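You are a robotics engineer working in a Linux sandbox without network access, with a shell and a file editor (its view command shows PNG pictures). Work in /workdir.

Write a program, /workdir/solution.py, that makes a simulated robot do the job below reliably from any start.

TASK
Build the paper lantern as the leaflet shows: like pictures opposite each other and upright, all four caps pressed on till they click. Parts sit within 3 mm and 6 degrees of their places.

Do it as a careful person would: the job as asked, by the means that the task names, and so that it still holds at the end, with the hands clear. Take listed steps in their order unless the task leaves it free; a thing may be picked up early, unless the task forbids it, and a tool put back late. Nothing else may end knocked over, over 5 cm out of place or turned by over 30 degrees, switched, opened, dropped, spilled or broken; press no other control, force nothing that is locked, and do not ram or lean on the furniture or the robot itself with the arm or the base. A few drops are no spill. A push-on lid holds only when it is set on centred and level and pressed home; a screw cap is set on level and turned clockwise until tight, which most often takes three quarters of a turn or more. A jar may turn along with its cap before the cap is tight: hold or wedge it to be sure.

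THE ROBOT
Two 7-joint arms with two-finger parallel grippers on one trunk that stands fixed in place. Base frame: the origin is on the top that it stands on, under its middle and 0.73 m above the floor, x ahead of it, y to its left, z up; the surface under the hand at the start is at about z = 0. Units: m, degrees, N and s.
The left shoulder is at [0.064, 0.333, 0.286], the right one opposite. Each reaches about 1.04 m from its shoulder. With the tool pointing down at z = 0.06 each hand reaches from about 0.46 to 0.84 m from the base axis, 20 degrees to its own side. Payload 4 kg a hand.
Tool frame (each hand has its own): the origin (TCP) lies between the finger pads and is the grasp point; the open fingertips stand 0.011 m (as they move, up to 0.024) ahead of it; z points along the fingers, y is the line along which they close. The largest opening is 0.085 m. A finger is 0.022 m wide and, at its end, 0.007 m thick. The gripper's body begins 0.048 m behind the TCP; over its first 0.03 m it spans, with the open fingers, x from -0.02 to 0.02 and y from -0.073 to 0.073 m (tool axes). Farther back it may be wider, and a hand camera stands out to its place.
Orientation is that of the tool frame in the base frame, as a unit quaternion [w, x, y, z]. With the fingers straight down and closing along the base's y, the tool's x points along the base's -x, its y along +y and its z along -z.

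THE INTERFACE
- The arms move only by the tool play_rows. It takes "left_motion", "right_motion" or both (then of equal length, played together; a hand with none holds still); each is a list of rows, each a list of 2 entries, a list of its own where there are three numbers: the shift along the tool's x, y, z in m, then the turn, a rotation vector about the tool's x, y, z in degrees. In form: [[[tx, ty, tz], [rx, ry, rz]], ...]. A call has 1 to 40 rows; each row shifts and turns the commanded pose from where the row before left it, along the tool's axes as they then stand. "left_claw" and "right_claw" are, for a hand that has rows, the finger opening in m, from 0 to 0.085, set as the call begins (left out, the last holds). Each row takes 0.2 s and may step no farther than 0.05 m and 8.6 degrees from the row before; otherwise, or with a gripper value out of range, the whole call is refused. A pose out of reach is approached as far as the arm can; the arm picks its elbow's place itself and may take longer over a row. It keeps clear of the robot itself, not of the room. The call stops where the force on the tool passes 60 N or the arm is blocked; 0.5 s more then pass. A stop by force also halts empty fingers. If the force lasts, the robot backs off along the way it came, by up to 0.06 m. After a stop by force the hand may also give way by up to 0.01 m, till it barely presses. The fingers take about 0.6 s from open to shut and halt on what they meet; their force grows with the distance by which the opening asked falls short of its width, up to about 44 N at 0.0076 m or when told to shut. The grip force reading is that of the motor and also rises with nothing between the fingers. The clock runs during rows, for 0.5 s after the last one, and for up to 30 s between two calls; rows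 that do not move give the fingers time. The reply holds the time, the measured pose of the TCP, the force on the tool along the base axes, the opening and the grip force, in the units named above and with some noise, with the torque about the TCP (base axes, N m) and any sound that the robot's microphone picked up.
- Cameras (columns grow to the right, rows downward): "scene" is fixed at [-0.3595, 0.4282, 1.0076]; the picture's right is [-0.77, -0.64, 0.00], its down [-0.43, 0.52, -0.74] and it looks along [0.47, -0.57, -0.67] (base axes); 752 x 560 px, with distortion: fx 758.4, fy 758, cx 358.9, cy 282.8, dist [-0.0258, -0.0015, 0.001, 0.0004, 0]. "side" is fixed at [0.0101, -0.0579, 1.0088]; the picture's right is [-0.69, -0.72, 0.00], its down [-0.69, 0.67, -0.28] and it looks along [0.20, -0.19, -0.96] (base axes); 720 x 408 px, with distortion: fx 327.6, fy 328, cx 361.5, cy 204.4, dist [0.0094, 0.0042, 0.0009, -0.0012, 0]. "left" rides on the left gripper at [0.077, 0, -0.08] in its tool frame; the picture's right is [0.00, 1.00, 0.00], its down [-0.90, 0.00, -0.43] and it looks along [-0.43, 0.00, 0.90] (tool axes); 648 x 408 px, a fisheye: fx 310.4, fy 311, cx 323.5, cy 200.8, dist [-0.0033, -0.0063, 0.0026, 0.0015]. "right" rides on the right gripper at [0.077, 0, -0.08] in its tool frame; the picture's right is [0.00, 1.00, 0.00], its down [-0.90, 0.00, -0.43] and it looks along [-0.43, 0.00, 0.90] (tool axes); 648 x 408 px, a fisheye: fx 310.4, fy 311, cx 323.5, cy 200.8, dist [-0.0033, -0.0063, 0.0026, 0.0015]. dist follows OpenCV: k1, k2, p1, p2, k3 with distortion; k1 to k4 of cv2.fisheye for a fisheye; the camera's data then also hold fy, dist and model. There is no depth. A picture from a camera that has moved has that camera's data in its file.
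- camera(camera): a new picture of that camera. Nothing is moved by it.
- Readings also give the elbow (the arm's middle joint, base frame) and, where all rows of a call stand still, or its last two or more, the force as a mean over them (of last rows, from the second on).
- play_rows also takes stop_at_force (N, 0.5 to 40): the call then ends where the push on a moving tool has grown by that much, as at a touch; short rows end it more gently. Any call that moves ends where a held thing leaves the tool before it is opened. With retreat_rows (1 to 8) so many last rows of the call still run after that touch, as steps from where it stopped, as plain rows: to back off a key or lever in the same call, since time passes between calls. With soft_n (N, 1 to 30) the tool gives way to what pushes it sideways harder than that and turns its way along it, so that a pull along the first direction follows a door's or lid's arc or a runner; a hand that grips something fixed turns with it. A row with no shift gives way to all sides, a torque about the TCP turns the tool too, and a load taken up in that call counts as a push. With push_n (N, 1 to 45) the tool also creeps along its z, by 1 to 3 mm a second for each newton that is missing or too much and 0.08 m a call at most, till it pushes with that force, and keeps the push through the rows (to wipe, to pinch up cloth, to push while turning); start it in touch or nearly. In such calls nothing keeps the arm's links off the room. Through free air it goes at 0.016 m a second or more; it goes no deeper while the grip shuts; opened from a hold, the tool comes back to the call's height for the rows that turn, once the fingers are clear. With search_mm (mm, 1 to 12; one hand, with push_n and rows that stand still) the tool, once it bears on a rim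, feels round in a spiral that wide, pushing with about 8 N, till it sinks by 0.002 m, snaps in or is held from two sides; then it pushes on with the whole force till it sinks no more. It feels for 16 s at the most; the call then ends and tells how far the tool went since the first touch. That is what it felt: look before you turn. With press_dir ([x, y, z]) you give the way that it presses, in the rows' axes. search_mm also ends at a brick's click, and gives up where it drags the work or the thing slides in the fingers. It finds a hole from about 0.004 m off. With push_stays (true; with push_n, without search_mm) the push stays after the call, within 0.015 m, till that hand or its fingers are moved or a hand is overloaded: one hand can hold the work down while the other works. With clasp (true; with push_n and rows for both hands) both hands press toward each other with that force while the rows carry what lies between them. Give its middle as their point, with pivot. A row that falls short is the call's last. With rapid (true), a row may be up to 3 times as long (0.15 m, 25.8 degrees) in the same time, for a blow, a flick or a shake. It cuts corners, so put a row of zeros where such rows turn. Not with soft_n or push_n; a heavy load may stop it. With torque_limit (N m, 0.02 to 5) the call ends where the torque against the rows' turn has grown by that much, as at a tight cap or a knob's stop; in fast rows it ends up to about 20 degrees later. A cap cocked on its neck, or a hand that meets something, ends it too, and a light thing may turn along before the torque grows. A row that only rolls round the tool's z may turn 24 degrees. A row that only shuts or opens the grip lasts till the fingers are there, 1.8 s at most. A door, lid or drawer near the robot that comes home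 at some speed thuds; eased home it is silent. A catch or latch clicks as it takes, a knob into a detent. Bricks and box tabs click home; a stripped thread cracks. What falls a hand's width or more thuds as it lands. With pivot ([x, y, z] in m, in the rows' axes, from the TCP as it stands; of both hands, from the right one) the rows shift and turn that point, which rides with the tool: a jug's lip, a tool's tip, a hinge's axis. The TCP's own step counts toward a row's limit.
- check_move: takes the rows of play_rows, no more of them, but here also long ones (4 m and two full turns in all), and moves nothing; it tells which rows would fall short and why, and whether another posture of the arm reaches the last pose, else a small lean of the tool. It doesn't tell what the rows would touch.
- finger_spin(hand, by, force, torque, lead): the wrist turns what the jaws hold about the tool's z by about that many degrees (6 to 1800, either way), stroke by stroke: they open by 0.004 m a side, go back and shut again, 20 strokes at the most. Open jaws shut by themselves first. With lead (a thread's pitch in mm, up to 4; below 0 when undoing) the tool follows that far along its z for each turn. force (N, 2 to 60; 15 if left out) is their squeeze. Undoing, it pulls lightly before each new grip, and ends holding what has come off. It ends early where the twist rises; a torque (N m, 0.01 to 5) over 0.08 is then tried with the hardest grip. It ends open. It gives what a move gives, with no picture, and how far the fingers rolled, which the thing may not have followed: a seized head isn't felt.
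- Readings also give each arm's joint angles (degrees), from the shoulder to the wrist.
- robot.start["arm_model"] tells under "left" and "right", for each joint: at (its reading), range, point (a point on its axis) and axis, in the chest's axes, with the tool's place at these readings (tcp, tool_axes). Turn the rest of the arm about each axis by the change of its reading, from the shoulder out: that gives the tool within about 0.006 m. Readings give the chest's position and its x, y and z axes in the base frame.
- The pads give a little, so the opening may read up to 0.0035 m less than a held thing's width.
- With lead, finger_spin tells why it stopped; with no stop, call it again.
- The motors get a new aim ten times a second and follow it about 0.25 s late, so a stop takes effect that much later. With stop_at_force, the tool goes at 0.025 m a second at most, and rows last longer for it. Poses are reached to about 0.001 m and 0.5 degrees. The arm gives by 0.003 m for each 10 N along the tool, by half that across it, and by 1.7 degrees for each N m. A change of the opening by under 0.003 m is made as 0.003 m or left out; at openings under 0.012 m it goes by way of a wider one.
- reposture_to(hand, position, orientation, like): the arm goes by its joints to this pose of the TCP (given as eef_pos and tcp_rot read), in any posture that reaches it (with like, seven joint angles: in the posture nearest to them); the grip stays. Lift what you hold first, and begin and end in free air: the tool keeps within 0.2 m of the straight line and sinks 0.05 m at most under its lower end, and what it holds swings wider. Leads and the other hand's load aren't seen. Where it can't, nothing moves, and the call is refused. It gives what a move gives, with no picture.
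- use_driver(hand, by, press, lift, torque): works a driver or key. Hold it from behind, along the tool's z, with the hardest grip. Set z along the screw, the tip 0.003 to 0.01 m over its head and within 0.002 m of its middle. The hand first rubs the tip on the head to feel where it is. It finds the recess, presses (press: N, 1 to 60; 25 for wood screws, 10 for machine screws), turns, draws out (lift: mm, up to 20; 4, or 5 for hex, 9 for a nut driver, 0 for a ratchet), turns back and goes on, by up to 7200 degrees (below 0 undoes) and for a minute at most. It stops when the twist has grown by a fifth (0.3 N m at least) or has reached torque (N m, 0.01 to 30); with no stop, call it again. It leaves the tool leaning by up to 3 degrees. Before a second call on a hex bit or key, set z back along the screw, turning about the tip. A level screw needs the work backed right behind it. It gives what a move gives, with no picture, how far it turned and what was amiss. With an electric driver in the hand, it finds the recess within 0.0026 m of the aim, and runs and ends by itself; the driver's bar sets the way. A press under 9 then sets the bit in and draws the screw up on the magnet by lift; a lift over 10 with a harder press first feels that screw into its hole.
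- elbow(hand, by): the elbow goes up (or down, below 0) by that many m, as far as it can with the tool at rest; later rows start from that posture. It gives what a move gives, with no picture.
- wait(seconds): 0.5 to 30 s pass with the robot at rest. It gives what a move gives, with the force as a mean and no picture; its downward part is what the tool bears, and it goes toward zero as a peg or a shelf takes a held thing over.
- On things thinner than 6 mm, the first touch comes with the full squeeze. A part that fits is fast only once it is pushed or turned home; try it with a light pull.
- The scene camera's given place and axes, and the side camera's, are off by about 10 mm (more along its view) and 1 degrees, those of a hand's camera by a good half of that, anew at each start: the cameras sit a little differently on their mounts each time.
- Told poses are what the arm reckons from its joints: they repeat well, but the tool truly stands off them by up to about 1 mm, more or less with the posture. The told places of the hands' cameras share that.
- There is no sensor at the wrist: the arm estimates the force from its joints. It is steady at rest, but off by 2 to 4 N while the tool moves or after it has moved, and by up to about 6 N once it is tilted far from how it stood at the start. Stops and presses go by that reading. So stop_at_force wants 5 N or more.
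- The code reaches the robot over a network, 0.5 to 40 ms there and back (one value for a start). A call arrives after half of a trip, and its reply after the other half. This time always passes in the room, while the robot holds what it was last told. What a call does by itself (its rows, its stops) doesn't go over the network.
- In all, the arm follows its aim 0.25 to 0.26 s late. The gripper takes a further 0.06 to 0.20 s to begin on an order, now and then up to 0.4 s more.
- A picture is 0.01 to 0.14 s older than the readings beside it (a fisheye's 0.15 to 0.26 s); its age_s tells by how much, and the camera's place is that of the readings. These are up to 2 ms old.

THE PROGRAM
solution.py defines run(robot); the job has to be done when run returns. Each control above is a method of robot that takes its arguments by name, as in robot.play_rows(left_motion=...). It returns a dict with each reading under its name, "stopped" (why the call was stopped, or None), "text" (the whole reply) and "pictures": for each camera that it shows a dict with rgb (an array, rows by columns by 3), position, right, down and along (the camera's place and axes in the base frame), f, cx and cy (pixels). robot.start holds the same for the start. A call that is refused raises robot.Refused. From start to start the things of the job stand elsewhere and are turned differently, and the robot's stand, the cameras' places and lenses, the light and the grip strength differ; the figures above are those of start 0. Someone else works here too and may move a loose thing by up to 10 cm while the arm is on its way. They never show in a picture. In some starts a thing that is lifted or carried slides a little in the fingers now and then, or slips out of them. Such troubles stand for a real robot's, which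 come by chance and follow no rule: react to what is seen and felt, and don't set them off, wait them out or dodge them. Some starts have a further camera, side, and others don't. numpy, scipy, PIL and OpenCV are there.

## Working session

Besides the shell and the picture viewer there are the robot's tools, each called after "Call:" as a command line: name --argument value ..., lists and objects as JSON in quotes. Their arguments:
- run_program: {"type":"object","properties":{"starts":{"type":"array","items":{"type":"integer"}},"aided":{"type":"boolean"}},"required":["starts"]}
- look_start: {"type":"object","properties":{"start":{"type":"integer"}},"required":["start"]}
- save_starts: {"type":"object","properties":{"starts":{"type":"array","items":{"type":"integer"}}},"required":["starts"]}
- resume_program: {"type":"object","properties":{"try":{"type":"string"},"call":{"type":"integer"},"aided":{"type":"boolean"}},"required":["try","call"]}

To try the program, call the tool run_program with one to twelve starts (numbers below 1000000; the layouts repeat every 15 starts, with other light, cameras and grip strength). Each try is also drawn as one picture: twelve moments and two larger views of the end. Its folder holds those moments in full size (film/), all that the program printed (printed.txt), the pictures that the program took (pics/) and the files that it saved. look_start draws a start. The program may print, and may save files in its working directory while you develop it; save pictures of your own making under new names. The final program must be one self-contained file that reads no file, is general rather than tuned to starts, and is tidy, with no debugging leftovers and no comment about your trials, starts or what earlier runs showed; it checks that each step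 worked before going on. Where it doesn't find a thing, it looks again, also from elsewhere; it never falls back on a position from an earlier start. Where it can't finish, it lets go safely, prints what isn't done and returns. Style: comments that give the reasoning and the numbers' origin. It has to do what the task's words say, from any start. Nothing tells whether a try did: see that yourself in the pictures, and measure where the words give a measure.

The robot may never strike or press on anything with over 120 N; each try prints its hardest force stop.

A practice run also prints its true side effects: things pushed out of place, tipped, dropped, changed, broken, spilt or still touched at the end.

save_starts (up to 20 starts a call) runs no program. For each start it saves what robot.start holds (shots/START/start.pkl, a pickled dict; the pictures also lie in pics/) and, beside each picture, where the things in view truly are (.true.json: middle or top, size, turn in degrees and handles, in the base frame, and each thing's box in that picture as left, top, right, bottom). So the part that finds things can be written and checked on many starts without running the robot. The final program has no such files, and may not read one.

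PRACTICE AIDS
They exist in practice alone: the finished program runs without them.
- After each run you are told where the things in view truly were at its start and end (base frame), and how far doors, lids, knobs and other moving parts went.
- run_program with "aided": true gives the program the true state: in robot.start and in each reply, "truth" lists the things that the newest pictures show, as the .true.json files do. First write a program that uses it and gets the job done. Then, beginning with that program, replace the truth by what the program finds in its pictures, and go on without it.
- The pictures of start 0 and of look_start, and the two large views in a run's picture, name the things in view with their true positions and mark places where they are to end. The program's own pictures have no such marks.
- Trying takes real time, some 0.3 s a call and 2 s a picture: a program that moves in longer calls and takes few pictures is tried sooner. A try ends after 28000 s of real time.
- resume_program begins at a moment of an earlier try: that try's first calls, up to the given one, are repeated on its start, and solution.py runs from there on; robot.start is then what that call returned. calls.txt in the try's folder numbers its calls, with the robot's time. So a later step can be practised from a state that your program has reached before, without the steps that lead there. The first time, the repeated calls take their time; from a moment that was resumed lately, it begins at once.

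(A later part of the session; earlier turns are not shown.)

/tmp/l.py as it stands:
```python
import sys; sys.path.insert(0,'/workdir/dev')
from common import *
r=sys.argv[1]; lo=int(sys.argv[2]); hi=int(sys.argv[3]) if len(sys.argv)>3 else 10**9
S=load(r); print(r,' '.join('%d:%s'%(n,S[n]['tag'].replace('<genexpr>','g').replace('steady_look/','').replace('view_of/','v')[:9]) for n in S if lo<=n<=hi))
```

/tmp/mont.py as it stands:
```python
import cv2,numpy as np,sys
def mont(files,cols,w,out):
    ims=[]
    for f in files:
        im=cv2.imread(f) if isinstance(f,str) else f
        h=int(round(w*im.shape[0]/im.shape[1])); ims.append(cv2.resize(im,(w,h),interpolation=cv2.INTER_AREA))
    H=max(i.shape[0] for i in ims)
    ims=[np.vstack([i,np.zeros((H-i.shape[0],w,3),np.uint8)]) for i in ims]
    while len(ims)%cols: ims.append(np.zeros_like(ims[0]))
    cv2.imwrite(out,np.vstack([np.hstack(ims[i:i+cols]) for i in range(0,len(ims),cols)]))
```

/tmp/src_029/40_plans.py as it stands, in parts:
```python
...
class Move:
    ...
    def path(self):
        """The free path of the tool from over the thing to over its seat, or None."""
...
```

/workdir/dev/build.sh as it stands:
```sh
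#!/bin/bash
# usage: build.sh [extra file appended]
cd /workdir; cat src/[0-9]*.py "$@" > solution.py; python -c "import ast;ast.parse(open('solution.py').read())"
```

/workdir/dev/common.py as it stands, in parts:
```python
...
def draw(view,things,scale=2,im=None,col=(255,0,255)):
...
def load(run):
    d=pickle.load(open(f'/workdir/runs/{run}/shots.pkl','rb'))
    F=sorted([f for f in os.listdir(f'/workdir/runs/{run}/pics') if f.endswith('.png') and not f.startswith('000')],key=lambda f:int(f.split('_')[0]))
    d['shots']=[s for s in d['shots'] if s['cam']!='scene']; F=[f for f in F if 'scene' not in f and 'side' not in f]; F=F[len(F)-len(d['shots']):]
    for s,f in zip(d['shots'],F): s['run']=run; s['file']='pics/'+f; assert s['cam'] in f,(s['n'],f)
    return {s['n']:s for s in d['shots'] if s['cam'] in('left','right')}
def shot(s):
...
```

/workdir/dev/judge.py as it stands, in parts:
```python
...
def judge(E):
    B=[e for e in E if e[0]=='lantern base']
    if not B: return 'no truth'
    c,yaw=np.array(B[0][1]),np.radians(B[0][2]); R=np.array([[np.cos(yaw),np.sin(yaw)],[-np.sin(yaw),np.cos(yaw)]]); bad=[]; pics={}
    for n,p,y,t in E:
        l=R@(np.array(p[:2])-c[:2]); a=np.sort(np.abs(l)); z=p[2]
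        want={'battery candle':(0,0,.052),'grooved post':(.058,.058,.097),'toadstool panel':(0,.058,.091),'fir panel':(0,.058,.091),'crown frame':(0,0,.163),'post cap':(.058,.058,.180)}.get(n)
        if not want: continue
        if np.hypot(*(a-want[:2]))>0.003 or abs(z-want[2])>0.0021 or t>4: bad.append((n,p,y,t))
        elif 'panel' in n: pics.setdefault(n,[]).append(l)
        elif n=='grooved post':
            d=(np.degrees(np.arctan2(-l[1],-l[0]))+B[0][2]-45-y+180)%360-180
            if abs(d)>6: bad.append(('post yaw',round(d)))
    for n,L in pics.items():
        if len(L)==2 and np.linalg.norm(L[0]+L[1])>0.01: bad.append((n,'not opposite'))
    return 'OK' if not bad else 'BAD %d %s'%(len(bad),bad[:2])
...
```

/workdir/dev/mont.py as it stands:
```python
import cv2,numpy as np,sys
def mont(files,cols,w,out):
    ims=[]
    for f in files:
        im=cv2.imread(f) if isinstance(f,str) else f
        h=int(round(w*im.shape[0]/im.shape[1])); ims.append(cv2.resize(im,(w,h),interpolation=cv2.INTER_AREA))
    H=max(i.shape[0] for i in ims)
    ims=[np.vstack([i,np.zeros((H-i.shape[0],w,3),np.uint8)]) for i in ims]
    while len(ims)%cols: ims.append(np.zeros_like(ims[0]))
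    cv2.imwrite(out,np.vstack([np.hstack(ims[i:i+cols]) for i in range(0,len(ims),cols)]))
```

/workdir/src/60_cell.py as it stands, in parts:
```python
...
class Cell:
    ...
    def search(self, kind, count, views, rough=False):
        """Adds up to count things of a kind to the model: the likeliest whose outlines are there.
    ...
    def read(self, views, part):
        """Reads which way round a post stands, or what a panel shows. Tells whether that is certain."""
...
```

Call:
run_program --starts '[60,62,64,65,67,1001,1002,51]' --aided true

```text
start 60: the program ran to its end; ended at 1218 s after 880 calls; force stops 0; side effects: none; picture: runs/030_start60/film.png
truly, at the start (base frame, m): lantern base middle [0.272, -0.188, 0.013], turned -66.0 degrees; battery candle middle [0.03, -0.193, 0.036], turned 2.0 degrees; grooved post middle [0.343, -0.397, 0.095], turned -106.0 degrees; grooved post middle [0.329, -0.445, 0.095], turned -16.0 degrees; grooved post middle [0.315, -0.493, 0.095], turned -106.0 degrees; grooved post middle [0.301, -0.541, 0.095], turned 164.0 degrees; toadstool panel middle [0.201, 0.03, 0.071], turned -92.0 degrees; fir panel middle [0.246, 0.029, 0.071], turned -92.0 degrees; toadstool panel middle [0.336, 0.026, 0.071], turned -92.0 degrees; fir panel middle [0.291, 0.027, 0.071], turned -92.0 degrees; crown frame middle [0.062, -0.575, 0.006], turned -9.0 degrees; post cap middle [0.059, -0.069, 0.011], turned -114.0 degrees; post cap middle [0.028, -0.255, 0.011], turned 112.0 degrees; post cap middle [0.17, -0.352, 0.011], turned 143.0 degrees; post cap middle [0.141, -0.434, 0.011], turned -18.0 degrees; post rack middle [0.322, -0.469, 0.012], turned -106.0 degrees
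truly, at the end (base frame, m): lantern base middle [0.272, -0.188, 0.013], turned -66.0 degrees; battery candle middle [0.272, -0.189, 0.052], turned 27.0 degrees; grooved post middle [0.243, -0.265, 0.097], turned 24.0 degrees; grooved post middle [0.195, -0.159, 0.097], turned -65.0 degrees; grooved post middle [0.349, -0.217, 0.097], turned 114.0 degrees; grooved post middle [0.301, -0.111, 0.097], turned -156.0 degrees; toadstool panel middle [0.296, -0.24, 0.091], turned -155.0 degrees; fir panel middle [0.219, -0.211, 0.091], turned -65.0 degrees; toadstool panel middle [0.248, -0.135, 0.091], turned -155.0 degrees; fir panel middle [0.325, -0.164, 0.091], turned -65.0 degrees; crown frame middle [0.272, -0.188, 0.163], turned 115.0 degrees; post cap middle [0.301, -0.111, 0.18], turned -91.0 degrees; post cap middle [0.195, -0.159, 0.18], turned 107.0 degrees; post cap middle [0.171, -0.184, 0.011], turned 121.0 degrees; post cap middle [0.243, -0.265, 0.18], turned 6.0 degrees

start 62: the program ran to its end; ended at 1375 s after 989 calls; force stops 0; side effects: none; picture: runs/030_start62/film.png
truly, at the start (base frame, m): lantern base middle [0.348, 0.228, 0.013], turned 96.0 degrees; battery candle middle [0.283, 0.047, 0.036], turned 121.0 degrees; grooved post middle [0.385, 0.414, 0.095], turned 47.0 degrees; grooved post middle [0.419, 0.451, 0.095], turned 137.0 degrees; grooved post middle [0.453, 0.488, 0.095], turned 47.0 degrees; grooved post middle [0.487, 0.524, 0.095], turned -43.0 degrees; toadstool panel middle [0.211, 0.09, 0.071], turned 53.0 degrees; fir panel middle [0.175, 0.117, 0.071], turned 53.0 degrees; toadstool panel middle [0.104, 0.172, 0.071], turned 53.0 degrees; fir panel middle [0.14, 0.145, 0.071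], turned 53.0 degrees; crown frame middle [0.712, 0.42, 0.006], turned -63.0 degrees; post cap middle [0.566, 0.173, 0.011], turned 19.0 degrees; post cap middle [0.456, 0.119, 0.011], turned 53.0 degrees; post cap middle [0.443, 0.371, 0.011], turned -121.0 degrees; post cap middle [0.632, 0.243, 0.011], turned -62.0 degrees; paper lantern leaflet middle [0.262, 0.535, 0.133], turned 37.0 degrees
truly, at the end (base frame, m): lantern base middle [0.348, 0.228, 0.013], turned 96.0 degrees; battery candle middle [0.349, 0.228, 0.052], turned 132.0 degrees; grooved post middle [0.412, 0.176, 0.097], turned 96.0 degrees; grooved post middle [0.296, 0.164, 0.097], turned 6.0 degrees; grooved post middle [0.284, 0.28, 0.097], turned -84.0 degrees; grooved post middle [0.4, 0.291, 0.097], turned -173.0 degrees; toadstool panel middle [0.342, 0.285, 0.091], turned 6.0 degrees; fir panel middle [0.406, 0.234, 0.091], turned 96.0 degrees; toadstool panel middle [0.354, 0.171, 0.091], turned 6.0 degrees; fir panel middle [0.291, 0.222, 0.091], turned 96.0 degrees; crown frame middle [0.348, 0.228, 0.163], turned -84.0 degrees; post cap middle [0.296, 0.164, 0.18], turned 4.0 degrees; post cap middle [0.412, 0.176, 0.18], turned 59.0 degrees; post cap middle [0.4, 0.291, 0.18], turned -153.0 degrees; post cap middle [0.284, 0.28, 0.18], turned -56.0 degrees; paper lantern leaflet middle [0.262, 0.535, 0.133], turned 37.0 degrees

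start 64: the program ran to its end; ended at 2183 s after 1346 calls; force stops 0; side effects: none; picture: runs/030_start64/film.png
truly, at the start (base frame, m): lantern base middle [0.105, -0.169, 0.013], turned -96.0 degrees; battery candle middle [-0.049, -0.154, 0.036], turned 4.0 degrees; grooved post middle [0.178, -0.407, 0.095], turned -61.0 degrees; grooved post middle [0.202, -0.451, 0.095], turned 29.0 degrees; grooved post middle [0.226, -0.495, 0.095], turned -61.0 degrees; grooved post middle [0.25, -0.538, 0.095], turned -151.0 degrees; toadstool panel middle [0.098, 0.025, 0.071], turned -92.0 degrees; fir panel middle [0.143, 0.023, 0.071], turned -92.0 degrees; toadstool panel middle [0.233, 0.02, 0.071], turned -92.0 degrees; fir panel middle [0.188, 0.022, 0.071], turned -92.0 degrees; crown frame middle [0.032, -0.529, 0.006], turned 106.0 degrees; post cap middle [-0.027, -0.314, 0.011], turned -84.0 degrees; post cap middle [0.26, -0.26, 0.011], turned 152.0 degrees; post cap middle [0.247, -0.12, 0.011], turned 151.0 degrees; post cap middle [-0.108, -0.333, 0.011], turned -5.0 degrees; paper lantern leaflet middle [0.407, -0.204, 0.133], turned -90.0 degrees
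truly, at the end (base frame, m): lantern base middle [0.105, -0.169, 0.013], turned -96.0 degrees; battery candle middle [0.104, -0.169, 0.052], turned 26.0 degrees; grooved post middle [0.041, -0.22, 0.097], turned -6.0 degrees; grooved post middle [0.169, -0.117, 0.097], turned 174.0 degrees; grooved post middle [0.157, -0.233, 0.097], turned 83.0 degrees; grooved post middle [0.053, -0.105, 0.097], turned -96.0 degrees; toadstool panel middle [0.047, -0.162, 0.091], turned -96.0 degrees; fir panel middle [0.099, -0.226, 0.091], turned -6.0 degrees; toadstool panel middle [0.163, -0.175, 0.091], turned -96.0 degrees; fir panel middle [0.112, -0.111, 0.091], turned 174.0 degrees; crown frame middle [0.105, -0.169, 0.163], turned 173.0 degrees; post cap middle [0.157, -0.233, 0.18], turned -3.0 degrees; post cap middle [0.041, -0.22, 0.18], turned 114.0 degrees; post cap middle [0.053, -0.105, 0.18], turned 117.0 degrees; post cap middle [0.169, -0.117, 0.18], turned 32.0 degrees

start 65: the program ran to its end; ended at 1423 s after 1066 calls; force stops 0; side effects: none; picture: runs/030_start65/film.png
truly, at the start (base frame, m): lantern base middle [0.403, 0.237, 0.013], turned -160.0 degrees; battery candle middle [0.371, -0.004, 0.036], turned -135.0 degrees; grooved post middle [0.453, 0.424, 0.095], turned 49.0 degrees; grooved post middle [0.487, 0.462, 0.095], turned 139.0 degrees; grooved post middle [0.52, 0.499, 0.095], turned 49.0 degrees; grooved post middle [0.553, 0.537, 0.095], turned -41.0 degrees; toadstool panel middle [0.242, 0.024, 0.071], turned 64.0 degrees; fir panel middle [0.201, 0.044, 0.071], turned 64.0 degrees; toadstool panel middle [0.12, 0.083, 0.071], turned 64.0 degrees; fir panel middle [0.16, 0.063, 0.071],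 turned 64.0 degrees; crown frame middle [0.689, 0.441, 0.006], turned -24.0 degrees; post cap middle [0.221, 0.211, 0.011], turned -88.0 degrees; post cap middle [0.452, 0.093, 0.011], turned 66.0 degrees; post cap middle [0.507, 0.322, 0.011], turned -109.0 degrees; post cap middle [0.468, 0.043, 0.011], turned -26.0 degrees; paper lantern leaflet middle [0.259, 0.551, 0.133], turned 36.0 degrees
truly, at the end (base frame, m): lantern base middle [0.403, 0.237, 0.013], turned -160.0 degrees; battery candle middle [0.404, 0.237, 0.052], turned -115.0 degrees; grooved post middle [0.477, 0.202, 0.097], turned 110.0 degrees; grooved post middle [0.438, 0.311, 0.097], turned -160.0 degrees; grooved post middle [0.368, 0.162, 0.097], turned 20.0 degrees; grooved post middle [0.329, 0.272, 0.097], turned -70.0 degrees; toadstool panel middle [0.384, 0.291, 0.091], turned -160.0 degrees; fir panel middle [0.458, 0.256, 0.091], turned 110.0 degrees; toadstool panel middle [0.422, 0.182, 0.091], turned -160.0 degrees; fir panel middle [0.349, 0.216, 0.091], turned 110.0 degrees; crown frame middle [0.403, 0.237, 0.163], turned -71.0 degrees; post cap middle [0.329, 0.272, 0.18], turned -110.0 degrees; post cap middle [0.438, 0.311, 0.18], turned 90.0 degrees; post cap middle [0.477, 0.202, 0.18], turned -128.0 degrees; post cap middle [0.368, 0.162, 0.182], turned 10.0 degrees; paper lantern leaflet middle [0.259, 0.551, 0.133], turned 36.0 degrees

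start 67: the program ran to its end; ended at 2015 s after 1321 calls; force stops 0; side effects: none; picture: runs/030_start67/film.png
truly, at the start (base frame, m): lantern base middle [0.194, 0.023, 0.013], turned -86.0 degrees; battery candle middle [0.1, 0.238, 0.036], turned 103.0 degrees; grooved post middle [0.273, -0.106, 0.095], turned -104.0 degrees; grooved post middle [0.262, -0.154, 0.095], turned -14.0 degrees; grooved post middle [0.25, -0.203, 0.095], turned -104.0 degrees; grooved post middle [0.238, -0.251, 0.095], turned 166.0 degrees; toadstool panel middle [0.211, 0.319, 0.071], turned -98.0 degrees; fir panel middle [0.256, 0.313, 0.071], turned -98.0 degrees; toadstool panel middle [0.345, 0.3, 0.071], turned -98.0 degrees; fir panel middle [0.3, 0.306, 0.071], turned -98.0 degrees; crown frame middle [0.062, -0.174, 0.006], turned -9.0 degrees; post cap middle [0.313, -0.04, 0.011], turned -19.0 degrees; post cap middle [0.302, 0.195, 0.011], turned -24.0 degrees; post cap middle [0.251, 0.175, 0.011], turned -55.0 degrees; post cap middle [0.356, -0.234, 0.011], turned 75.0 degrees; paper lantern leaflet middle [0.501, -0.015, 0.133], turned -89.0 degrees
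truly, at the end (base frame, m): lantern base middle [0.194, 0.023, 0.013], turned -86.0 degrees; battery candle middle [0.195, 0.023, 0.052], turned 106.0 degrees; grooved post middle [0.132, 0.077, 0.097], turned -86.0 degrees; grooved post middle [0.256, -0.031, 0.097], turned 94.0 degrees; grooved post middle [0.14, -0.039, 0.097], turned 4.0 degrees; grooved post middle [0.248, 0.085, 0.097], turned -176.0 degrees; toadstool panel middle [0.19, 0.08, 0.091], turned -176.0 degrees; fir panel middle [0.137, 0.018, 0.091], turned -86.0 degrees; toadstool panel middle [0.198, -0.035, 0.091], turned -176.0 degrees; fir panel middle [0.253, 0.026, 0.091], turned -86.0 degrees; crown frame middle [0.194, 0.022, 0.163], turned 4.0 degrees; post cap middle [0.256, -0.031, 0.18], turned 28.0 degrees; post cap middle [0.132, 0.077, 0.18], turned -20.0 degrees; post cap middle [0.14, -0.039, 0.18], turned -57.0 degrees; post cap middle [0.248, 0.085, 0.18], turned -21.0 degrees

start 1001: the program ran to its end; ended at 1482 s after 1056 calls; force stops 0; side effects: none; picture: runs/030_start1001/film.png
truly, at the start (base frame, m): lantern base middle [0.393, -0.286, 0.013], turned -143.0 degrees; battery candle middle [0.594, -0.252, 0.036], turned 111.0 degrees; grooved post middle [0.272, -0.157, 0.095], turned 137.0 degrees; grooved post middle [0.235, -0.123, 0.095], turned -133.0 degrees; grooved post middle [0.199, -0.089, 0.095], turned 137.0 degrees; grooved post middle [0.163, -0.055, 0.095], turned 47.0 degrees; toadstool panel middle [0.566, -0.392, 0.071], turned 138.0 degrees; fir panel middle [0.536, -0.425, 0.071], turned 138.0 degrees; toadstool panel middle [0.476, -0.491, 0.071], turned 138.0 degrees; fir panel middle [0.506, -0.458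, 0.071], turned 138.0 degrees; crown frame middle [0.284, 0.045, 0.006], turned -154.0 degrees; post cap middle [0.323, -0.404, 0.011], turned 21.0 degrees; post cap middle [0.643, -0.182, 0.011], turned -65.0 degrees; post cap middle [0.428, -0.059, 0.011], turned -98.0 degrees; post cap middle [0.535, -0.127, 0.011], turned 129.0 degrees; paper lantern leaflet middle [0.266, -0.551, 0.133], turned 140.0 degrees
truly, at the end (base frame, m): lantern base middle [0.393, -0.286, 0.013], turned -143.0 degrees; battery candle middle [0.393, -0.285, 0.052], turned 119.0 degrees; grooved post middle [0.381, -0.367, 0.097], turned 37.0 degrees; grooved post middle [0.312, -0.275, 0.097], turned -53.0 degrees; grooved post middle [0.474, -0.297, 0.097], turned 127.0 degrees; grooved post middle [0.404, -0.205, 0.097], turned -142.0 degrees; toadstool panel middle [0.428, -0.333, 0.091], turned -143.0 degrees; fir panel middle [0.439, -0.251, 0.091], turned 127.0 degrees; toadstool panel middle [0.358, -0.24, 0.091], turned -143.0 degrees; fir panel middle [0.346, -0.321, 0.091], turned 127.0 degrees; crown frame middle [0.393, -0.286, 0.163], turned 127.0 degrees; post cap middle [0.381, -0.367, 0.18], turned 4.0 degrees; post cap middle [0.312, -0.275, 0.18], turned -61.0 degrees; post cap middle [0.474, -0.297, 0.18], turned -139.0 degrees; post cap middle [0.404, -0.204, 0.18], turned 141.0 degrees; paper lantern leaflet middle [0.266, -0.551, 0.133], turned 140.0 degrees

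start 1002: the program ran to its end; ended at 1281 s after 901 calls; force stops 0; side effects: none; picture: runs/030_start1002/film.png
truly, at the start (base frame, m): lantern base middle [0.365, -0.311, 0.013], turned -145.0 degrees; battery candle middle [0.244, -0.467, 0.036], turned 170.0 degrees; grooved post middle [0.51, -0.366, 0.095], turned -39.0 degrees; grooved post middle [0.549, -0.397, 0.095], turned 51.0 degrees; grooved post middle [0.588, -0.429, 0.095], turned -39.0 degrees; grooved post middle [0.627, -0.46, 0.095], turned -129.0 degrees; toadstool panel middle [0.073, -0.155, 0.071], turned -45.0 degrees; fir panel middle [0.104, -0.123, 0.071], turned -45.0 degrees; toadstool panel middle [0.168, -0.059, 0.071], turned -45.0 degrees; fir panel middle [0.136, -0.091, 0.071], turned -45.0 degrees; crown frame middle [0.498, -0.623, 0.006], turned 58.0 degrees; post cap middle [0.014, -0.235, 0.011], turned -78.0 degrees; post cap middle [0.236, -0.24, 0.011], turned 60.0 degrees; post cap middle [0.189, -0.408, 0.011], turned 144.0 degrees; post cap middle [0.276, -0.557, 0.011], turned 78.0 degrees; paper lantern leaflet middle [0.61, -0.157, 0.133], turned -32.0 degrees
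truly, at the end (base frame, m): lantern base middle [0.365, -0.311, 0.013], turned -145.0 degrees; battery candle middle [0.366, -0.311, 0.052], turned -156.0 degrees; grooved post middle [0.285, -0.296, 0.097], turned -55.0 degrees; grooved post middle [0.351, -0.392, 0.097], turned 35.0 degrees; grooved post middle [0.446, -0.325, 0.097], turned 125.0 degrees; grooved post middle [0.38, -0.23, 0.097], turned -145.0 degrees; toadstool panel middle [0.333, -0.263, 0.091], turned 35.0 degrees; fir panel middle [0.413, -0.277, 0.091], turned 125.0 degrees; toadstool panel middle [0.398, -0.358, 0.091], turned -145.0 degrees; fir panel middle [0.317, -0.344, 0.091], turned -55.0 degrees; crown frame middle [0.365, -0.31, 0.163], turned -55.0 degrees; post cap middle [0.351, -0.392, 0.18], turned -73.0 degrees; post cap middle [0.38, -0.23, 0.18], turned 35.0 degrees; post cap middle [0.185, -0.325, 0.011], turned -73.0 degrees; post cap middle [0.446, -0.325, 0.18], turned 113.0 degrees

start 51: the program ran to its end; ended at 1488 s after 962 calls; force stops 0; side effects: andon cap3 on the floor; picture: runs/030_start51/film.png
truly, at the start (base frame, m): lantern base middle [0.384, -0.021, 0.013], turned 14.0 degrees; battery candle middle [0.523, 0.038, 0.036], turned -4.0 degrees; grooved post middle [0.327, 0.203, 0.095], turned 71.0 degrees; grooved post middle [0.343, 0.25, 0.095], turned 161.0 degrees; grooved post middle [0.36, 0.297, 0.095], turned 71.0 degrees; grooved post middle [0.376, 0.344, 0.095], turned -19.0 degrees; toadstool panel middle [0.599, -0.292, 0.071], turned 85.0 degrees; fir panel middle [0.554, -0.288, 0.071], turned 85.0 degrees; toadstool panel middle [0.464, -0.28, 0.071], turned 85.0 degrees; fir panel middle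 [0.509, -0.284, 0.071], turned 85.0 degrees; crown frame middle [0.525, 0.17, 0.006], turned -89.0 degrees; post cap middle [0.657, 0.088, 0.011], turned 124.0 degrees; post cap middle [0.56, -0.032, 0.011], turned 48.0 degrees; post cap middle [0.66, 0.025, 0.011], turned 83.0 degrees; post cap middle [0.593, -0.158, 0.011], turned 120.0 degrees; post rack middle [0.352, 0.274, 0.012], turned 71.0 degrees
truly, at the end (base frame, m): lantern base middle [0.384, -0.021, 0.013], turned 14.0 degrees; battery candle middle [0.384, -0.022, 0.052], turned -20.0 degrees; grooved post middle [0.454, -0.064, 0.097], turned 104.0 degrees; grooved post middle [0.426, 0.049, 0.097], turned -166.0 degrees; grooved post middle [0.341, -0.091, 0.097], turned 14.0 degrees; grooved post middle [0.314, 0.022, 0.097], turned -77.0 degrees; toadstool panel middle [0.398, -0.076, 0.091], turned -166.0 degrees; fir panel middle [0.328, -0.034, 0.091], turned 104.0 degrees; toadstool panel middle [0.37, 0.035, 0.091], turned -166.0 degrees; fir panel middle [0.439, -0.006, 0.091], turned 104.0 degrees; crown frame middle [0.384, -0.021, 0.163], turned -166.0 degrees; post cap middle [0.657, 0.088, 0.011], turned 124.0 degrees; post cap middle [0.56, -0.032, 0.011], turned 48.0 degrees; post cap middle [0.66, 0.025, 0.011], turned 83.0 degrees; post cap middle [1.131, -0.316, -0.719], turned 89.0 degrees
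```

```bash
cd /workdir && python dev/judge.py 030 170 | grep -v "CHECK\|left the tool\|heard\|slipped out"
```

```text
== 030_start51 BAD 4 [('post cap', [0.657, 0.088, 0.011], 124.0, 0.0), ('post cap', [0.56, -0.032, 0.011], 48.0, 0.0)] ['real time 1716 s, cpu 426 s']
    Going on after this: the panel is not where it was
    Going on after this: the left hand does not come to its place
    Going on after this: the crown is not where it was
    NOTE dropping cap at [ 0.573 -0.138  0.23 ] call 755
    NOTE lies [([1.131, -0.316, -0.719], 87)]
    Cannot finish: a cap is nowhere to be seen
    Not done: put in 4 cap
== 030_start60 BAD 1 [('post cap', [0.171, -0.184, 0.011], 121.0, 87.0)] ['real time 1251 s, cpu 176 s']
    Going on after this: the panel is not where it was
    Going on after this: no free path for the left hand
    NOTE dropping cap at [ 0.184 -0.171  0.255] call 779
    NOTE lies [([0.171, -0.184, 0.011], 87)]
    Going on after this: every way with the cap has failed once
    Cannot finish: neither arm can bring the cap to its place
    Not done: put in 1 cap
== 030_start62 BAD 1 [('crown frame', [0.348, 0.228, 0.163], -84.0, 180.0)] ['real time 1424 s, cpu 216 s']
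    NOTE dropping crown at [0.454 0.31  0.254] call 582
    NOTE lies [([0.527, 0.263, 0.006], 180)]
    NOTE dropping cap at [0.414 0.172 0.232] call 678
    NOTE lies [([0.412, 0.177, 0.182], 0)]
    NOTE dropping cap at [0.399 0.292 0.229] call 744
    NOTE lies [([0.4, 0.291, 0.182], 0)]
    NOTE dropping cap at [0.329 0.292 0.241] call 819
    NOTE lies [([0.33, 0.293, 0.18], 0)]
    The lantern is built.
== 030_start64 OK ['real time 2416 s, cpu 703 s']
    NOTE dropping crown at [ 0.254 -0.418  0.267] call 601
    NOTE lies [([0.23, -0.317, 0.03], 4)]
    NOTE dropping cap at [ 0.169 -0.266  0.251] call 703
    NOTE lies [([0.158, -0.247, 0.18], 0)]
    Going on after this: no free path for the right hand
    NOTE dropping cap at [-0.048 -0.329  0.172] call 858
    NOTE lies [([-0.042, -0.305, 0.011], 0)]
    Going on after this: the cap is not where it was
    The lantern is built.
== 030_start65 OK ['real time 1461 s, cpu 233 s']
    NOTE dropping crown at [0.693 0.318 0.148] call 568
    NOTE lies [([0.635, 0.335, 0.006], 0)]
    NOTE dropping cap at [0.509 0.325 0.233] call 656
    NOTE lies [([0.492, 0.321, 0.011], 0)]
    NOTE dropping cap at [0.471 0.045 0.201] call 827
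    NOTE lies [([0.466, 0.044, 0.011], 0)]
    NOTE dropping cap at [0.224 0.217 0.143] call 949
    NOTE lies [([0.221, 0.215, 0.011], 0)]
    The lantern is built.
== 030_start67 OK ['real time 2115 s, cpu 542 s']
    NOTE dropping cap at [ 0.338 -0.051  0.267] call 637
    NOTE lies [([0.11, -0.123, 0.011], 88)]
    NOTE dropping cap at [0.239 0.204 0.132] call 908
    NOTE lies [([0.239, 0.207, 0.011], 0)]
    NOTE dropping cap at [ 0.168 -0.081  0.254] call 1017
    NOTE lies [([0.111, -0.206, 0.011], 88)]
    NOTE dropping cap at [0.247 0.173 0.235] call 1211
    NOTE lies [([0.248, 0.172, 0.011], 0)]
    The lantern is built.
== 030_start1001 OK ['real time 1581 s, cpu 291 s']
    NOTE dropping cap at [ 0.315 -0.419  0.056] call 622
    NOTE lies [([0.311, -0.413, 0.011], 0)]
    NOTE dropping cap at [ 0.534 -0.125  0.231] call 729
    NOTE lies [([0.534, -0.126, 0.011], 0)]
    NOTE dropping cap at [ 0.633 -0.194  0.08 ] call 839
    NOTE lies [([0.634, -0.2, 0.011], 0)]
    NOTE dropping cap at [ 0.459 -0.136  0.231] call 946
    NOTE lies [([0.462, -0.149, 0.011], 0)]
    The lantern is built.
== 030_start1002 BAD 2 [('crown frame', [0.365, -0.31, 0.163], -55.0, 180.0), ('post cap', [0.185, -0.325, 0.011], -73.0, 116.0)] ['real time 1305 s, cpu 214 s']
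    NOTE dropping crown at [ 0.508 -0.382  0.24 ] call 580
    NOTE lies [([0.469, -0.498, 0.018], 173)]
    NOTE dropping cap at [ 0.276 -0.317  0.24 ] call 731
    NOTE lies [([0.185, -0.325, 0.011], 116)]
    Cannot finish: neither arm can bring the cap to its place
    Not done: put in 1 cap
```

```bash
cd /workdir && python - <<'E'
import glob,re,collections
n=0;C=collections.Counter();runs=0;withs=0
for f in sorted(glob.glob('runs/0[12][0-9]_*/printed.txt')+glob.glob('runs/030_*/printed.txt')):
    r=int(f.split('/')[1][:3])
    if r<19: continue
    L=open(f).read().split('\n'); runs+=1; ev=[]
    for i,l in enumerate(L):
        m=re.search(r'the (\w+) slipped out',l)
        if m and not any('NOTE dropping' in x for x in L[max(0,i-4):i]):
            prev=[x for x in L[max(0,i-3):i] if 'left the tool' in x or 'play_rows' in x]
            pos=re.findall(r'\[(-?[\d.]+), (-?[\d.]+), (-?[\d.]+)\]',prev[-1])[0] if prev else None
            ev.append((m[1],pos and pos[2])); C[m[1]]+=1
    mv=sum('not where it was' in l and 'put' not in l for l in L)
    end=[l for l in L if l.startswith(('Cannot','The lantern is'))]
    if ev or mv: print(f.split('/')[1],ev,'moved',mv,end[0][:60] if end else '')
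    withs+=bool(ev)
print(runs,withs,C)
E
```

```text
019_start16 [] moved 1 Cannot finish: neither arm can bring the cap to its place
019_start23 [] moved 1 The lantern is built.
019_start25 [] moved 4 Cannot finish: neither arm can bring the cap to its place
020_start32 [('post', '0.1914')] moved 0 Cannot finish: a part is missing
020_start37 [('panel', None)] moved 0 The lantern is built.
021_start30 [] moved 1 Cannot finish: neither arm can bring the candle to its place
021_start39 [('post', '0.1819')] moved 0 Cannot finish: neither arm can bring the post to its place
021_start41 [] moved 1 Cannot finish: a part is missing
021_start44 [('post', '0.4116')] moved 1 Cannot finish: neither arm can bring the post to its place
022_start45 [('panel', '0.2244'), ('crown', '0.2304')] moved 1 Cannot finish: neither arm can bring the cap to its place
022_start46 [('cap', '0.1264')] moved 0 Cannot finish: a cap is nowhere to be seen
022_start48 [('crown', '0.2293')] moved 0 The lantern is built.
022_start49 [] moved 1 Cannot finish: neither arm can bring the post to its place
022_start50 [('cap', '0.2243')] moved 0 Cannot finish: neither arm can bring the cap to its place
023_start37 [('cap', '0.2147')] moved 0 Cannot finish: neither arm can bring the cap to its place
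023_start45 [('cap', '0.1633'), ('cap', '0.2238')] moved 0 Cannot finish: neither arm can bring the cap to its place
023_start46 [('cap', '0.0845'), ('cap', '0.227')] moved 2 The lantern is built.
023_start48 [('crown', '0.2219'), ('cap', '0.2812')] moved 0 Cannot finish: a cap is nowhere to be seen
023_start52 [('crown', '0.2019')] moved 2 The lantern is built.
024_start3 [('panel', None)] moved 0 Cannot finish: the right hand was stopped: stopped in row 3 
026_start60 [('panel', '0.19')] moved 2 Cannot finish: a cap is nowhere to be seen
026_start61 [('panel', '0.3216')] moved 0 Cannot finish: neither arm can bring the panel to its place
026_start62 [('panel', '0.1906'), ('crown', '0.1573')] moved 0 Cannot finish: a cap is nowhere to be seen
028_start1000 [] moved 1 The lantern is built.
028_start1001 [('crown', None)] moved 1 Cannot finish: a crown is nowhere to be seen
028_start1003 [('panel', None)] moved 0 The lantern is built.
028_start1004 [('post', None)] moved 0 The lantern is built.
028_start1005 [('cap', None)] moved 1 The lantern is built.
028_start1006 [] moved 2 Cannot finish: too many things went wrong
029_start1005 [] moved 1 The lantern is built.
030_start51 [('panel', None)] moved 2 Cannot finish: a cap is nowhere to be seen
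030_start60 [] moved 1 Cannot finish: neither arm can bring the cap to its place
030_start64 [] moved 1 The lantern is built.
66 22 Counter({'cap': 9, 'panel': 8, 'crown': 6, 'post': 4})
```

```bash
cd /workdir && python /tmp/l.py 030_start62 560 660; python /tmp/l.py 030_start65 560 620
```

```text
030_start62 568:fetch 580:look_at_h 589:view_of 597:view_of 601:view_of 605:view_of 609:view_of 613:view_of 617:view_of 621:fetch 636:look_at_h 640:look_at_h 653:check_par 657:view_of
030_start65 566:look_at_h 575:view_of 579:view_of 583:view_of 587:view_of 591:view_of 595:view_of 599:view_of 603:fetch 614:look_at_h 618:look_at_h
Run 009 (8 starts layout 13, aided, blind): grip strength 24-43 N; start 58: candle moved 9cm by someone + crown left the tool on lift; start 13: cap ended 22cm off. Cap NOT home = centre z .182 (home .180): weak grip lets cap ride up, fingertips bear on crown. truth in replies is live.
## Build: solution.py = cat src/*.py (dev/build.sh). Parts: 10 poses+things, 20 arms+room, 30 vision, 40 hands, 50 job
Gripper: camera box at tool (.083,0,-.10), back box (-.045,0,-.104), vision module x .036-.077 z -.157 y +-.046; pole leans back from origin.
```

```bash
cd /workdir && python - <<'E'
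import sys; sys.path.insert(0,'/workdir/dev')
from common import *
S=load('030_start62'); f=lambda n:'runs/030_start62/'+S[n]['file']
mont([f(568),f(621),f(580),f(636),f(605),f(657)],2,900,'/tmp/m.png')
E
```

```text
(no output)
```

View /tmp/m.png

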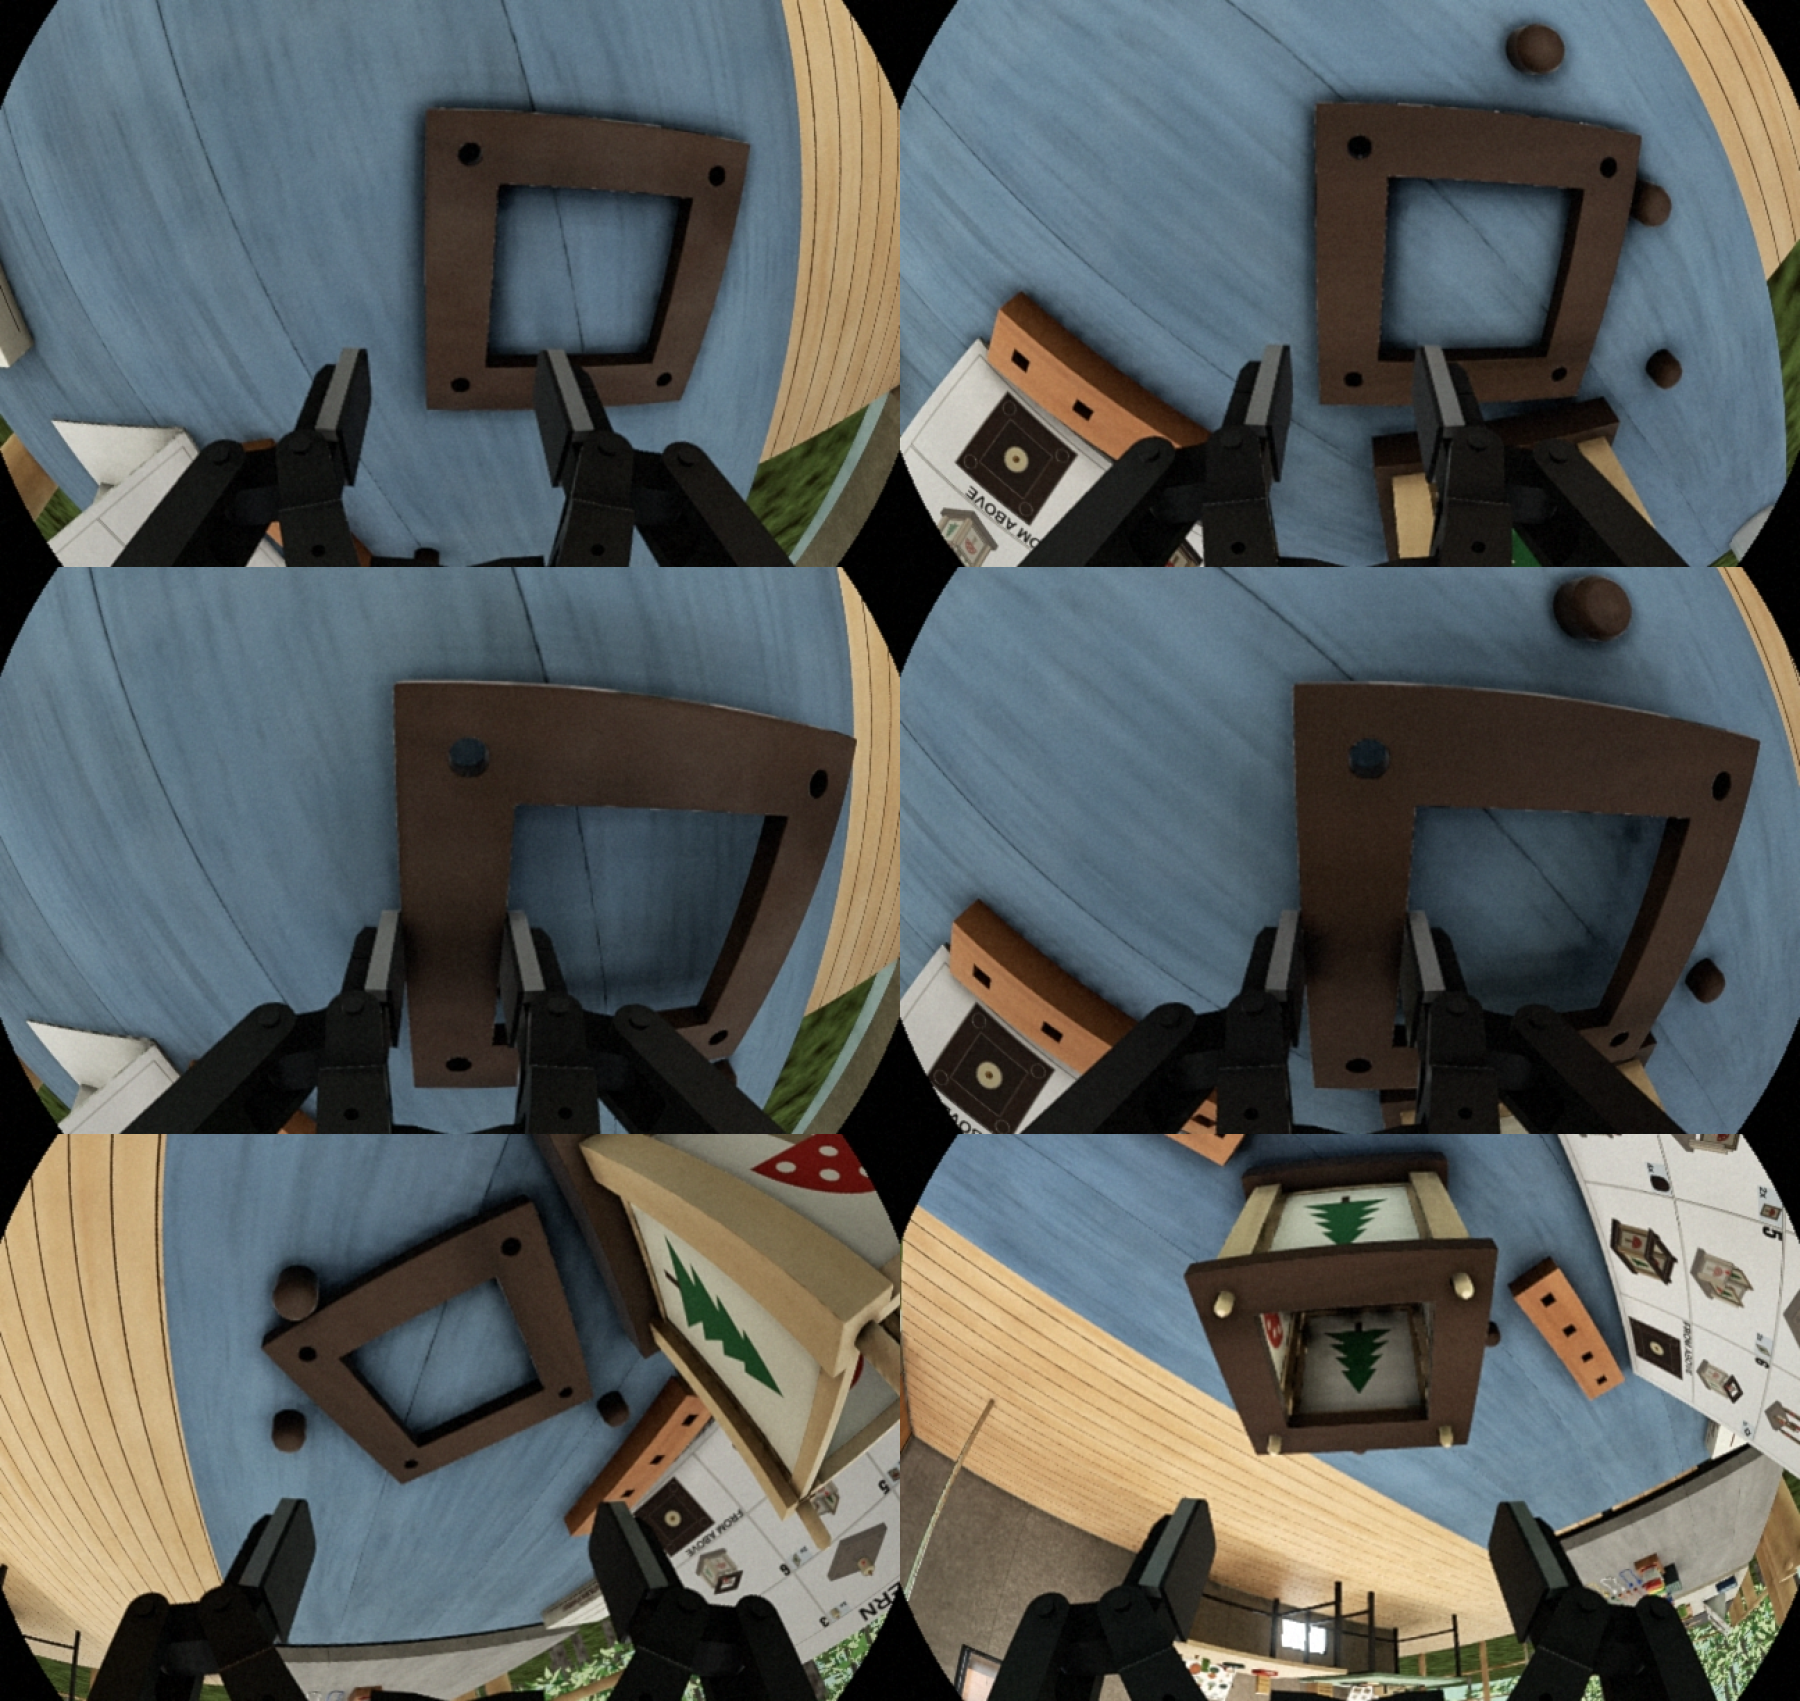

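```bash
cd /workdir && sed -i "s/or t>4: bad/or (min(t,180-t) if n=='crown frame' else t)>4: bad/" dev/judge.py && dev/build.sh && for r in 030_start60 030_start1002; do python /tmp/l.py $r 725; grep -A200 "dropping cap" runs/$r/printed.txt | grep -v "^END\| find " | cut -c1-160 | tail -12; done
cat > /tmp/c.py <<'E'
import sys; sys.path.insert(0,'/workdir/dev')
from common import *
ims=[]
for r in ('030_start60','030_start1002'):
    S=load(r); ns=list(S)[-4:]
    for n in ns[:3]:
        v,T=shot(S[n]); ims.append(draw(v,[T[-1]],scale=1,col=(255,255,0)))
mont(ims,3,648,'/tmp/m.png')
E
python /tmp/c.py
```

```text
030_start60 726:check_par 733:view_of 764:fetch 777:look_at_h 790:view_of 797:view_of 801:view_of 805:view_of 809:view_of 813:view_of 817:view_of 821:fetch 836:look_at_h 840:look_at_h 853:check_par 857:view_of
    [817] confirm cap(1) 0.56 by [ 0.2 -2.6  2.2] 41.8 err [ 2.7 -1.4  0. ] -0.2 t87 
    [817] confirm cap(1) 0.58 by [ 0.1 -0.  -0.6] 1.5 err [ 2.8 -1.4 -0.6] -0.4 t87 
    [817] confirm cap(1) 0.68 by [-2.1  2.3  0.6] 47.8 err [0.7 1.  0. ] 0.4 t87 
    [817] confirm cap(1) 0.67 by [ 0.3  0.  -0.6] 1.8 err [ 1.   1.  -0.6] -0.3 t87 
    [817] confirm cap(1) 0.69 by [2.3 1.1 0.6] 41.3 err [3.2 2.1 0. ] -0.0 t87 
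    [817] confirm cap(1) 0.71 by [ 0.1 -0.1 -0.5] 1.7 err [ 3.3  2.  -0.5] -0.4 t87 
    [817] confirm cap(1) 0.54 by [-2.4 -1.8  0.5] 48.1 err [1.  0.2 0. ] -0.3 t87 
    [817] confirm cap(1) 0.59 by [ 0.2 -0.  -1. ] 2.5 err [ 1.1  0.2 -1. ] -0.1 t87 
    [817] confirm cap(1) 0.49 by [-1.4  1.2  1. ] 42.0 err [-0.3  1.3  0. ] -0.2 t87 
    [817] confirm cap(1) 0.52 by [-0.1  0.3 -0.7] 5.7 err [-0.4  1.6 -0.7] 0.4 t87 
    [817] confirm cap(1) 0.52 by [ 2.2 -2.   0.7] 77.0 err [ 1.9 -0.4  0. ] 0.2 t87 
    [817] confirm cap(1) 0.50 by [0.9 1.3 1.5] 29.5 err [2.8 1.  1.5] -0.5 t87 
030_start1002 729:look_at_h 742:view_of 746:view_of 750:view_of 758:view_of 765:view_of 769:view_of 773:view_of 782:fetch 797:look_at_h 801:look_at_h 814:check_par 818:view_of 844:fetch 856:look_at_h 860:look_at_h 868:check_par 875:view_of
NOTE dropping cap at [ 0.276 -0.317  0.24 ] call 731
  [732] t=977.7 play_rows  ['heard: thud'] [0.2865, -0.2933, 0.2277] F [-1.0, 0.0, -0.5] 0.0308 0.1
NOTE lies [([0.185, -0.325, 0.011], 116)]
Going on after this: the cap slipped out of the left hand
    [750] on_crown cap(1) 0.17 by [ 46.5 -69.1 -30.2] 120.0 err [-19.4  26.5  -0. ] -0.3 t0 
```

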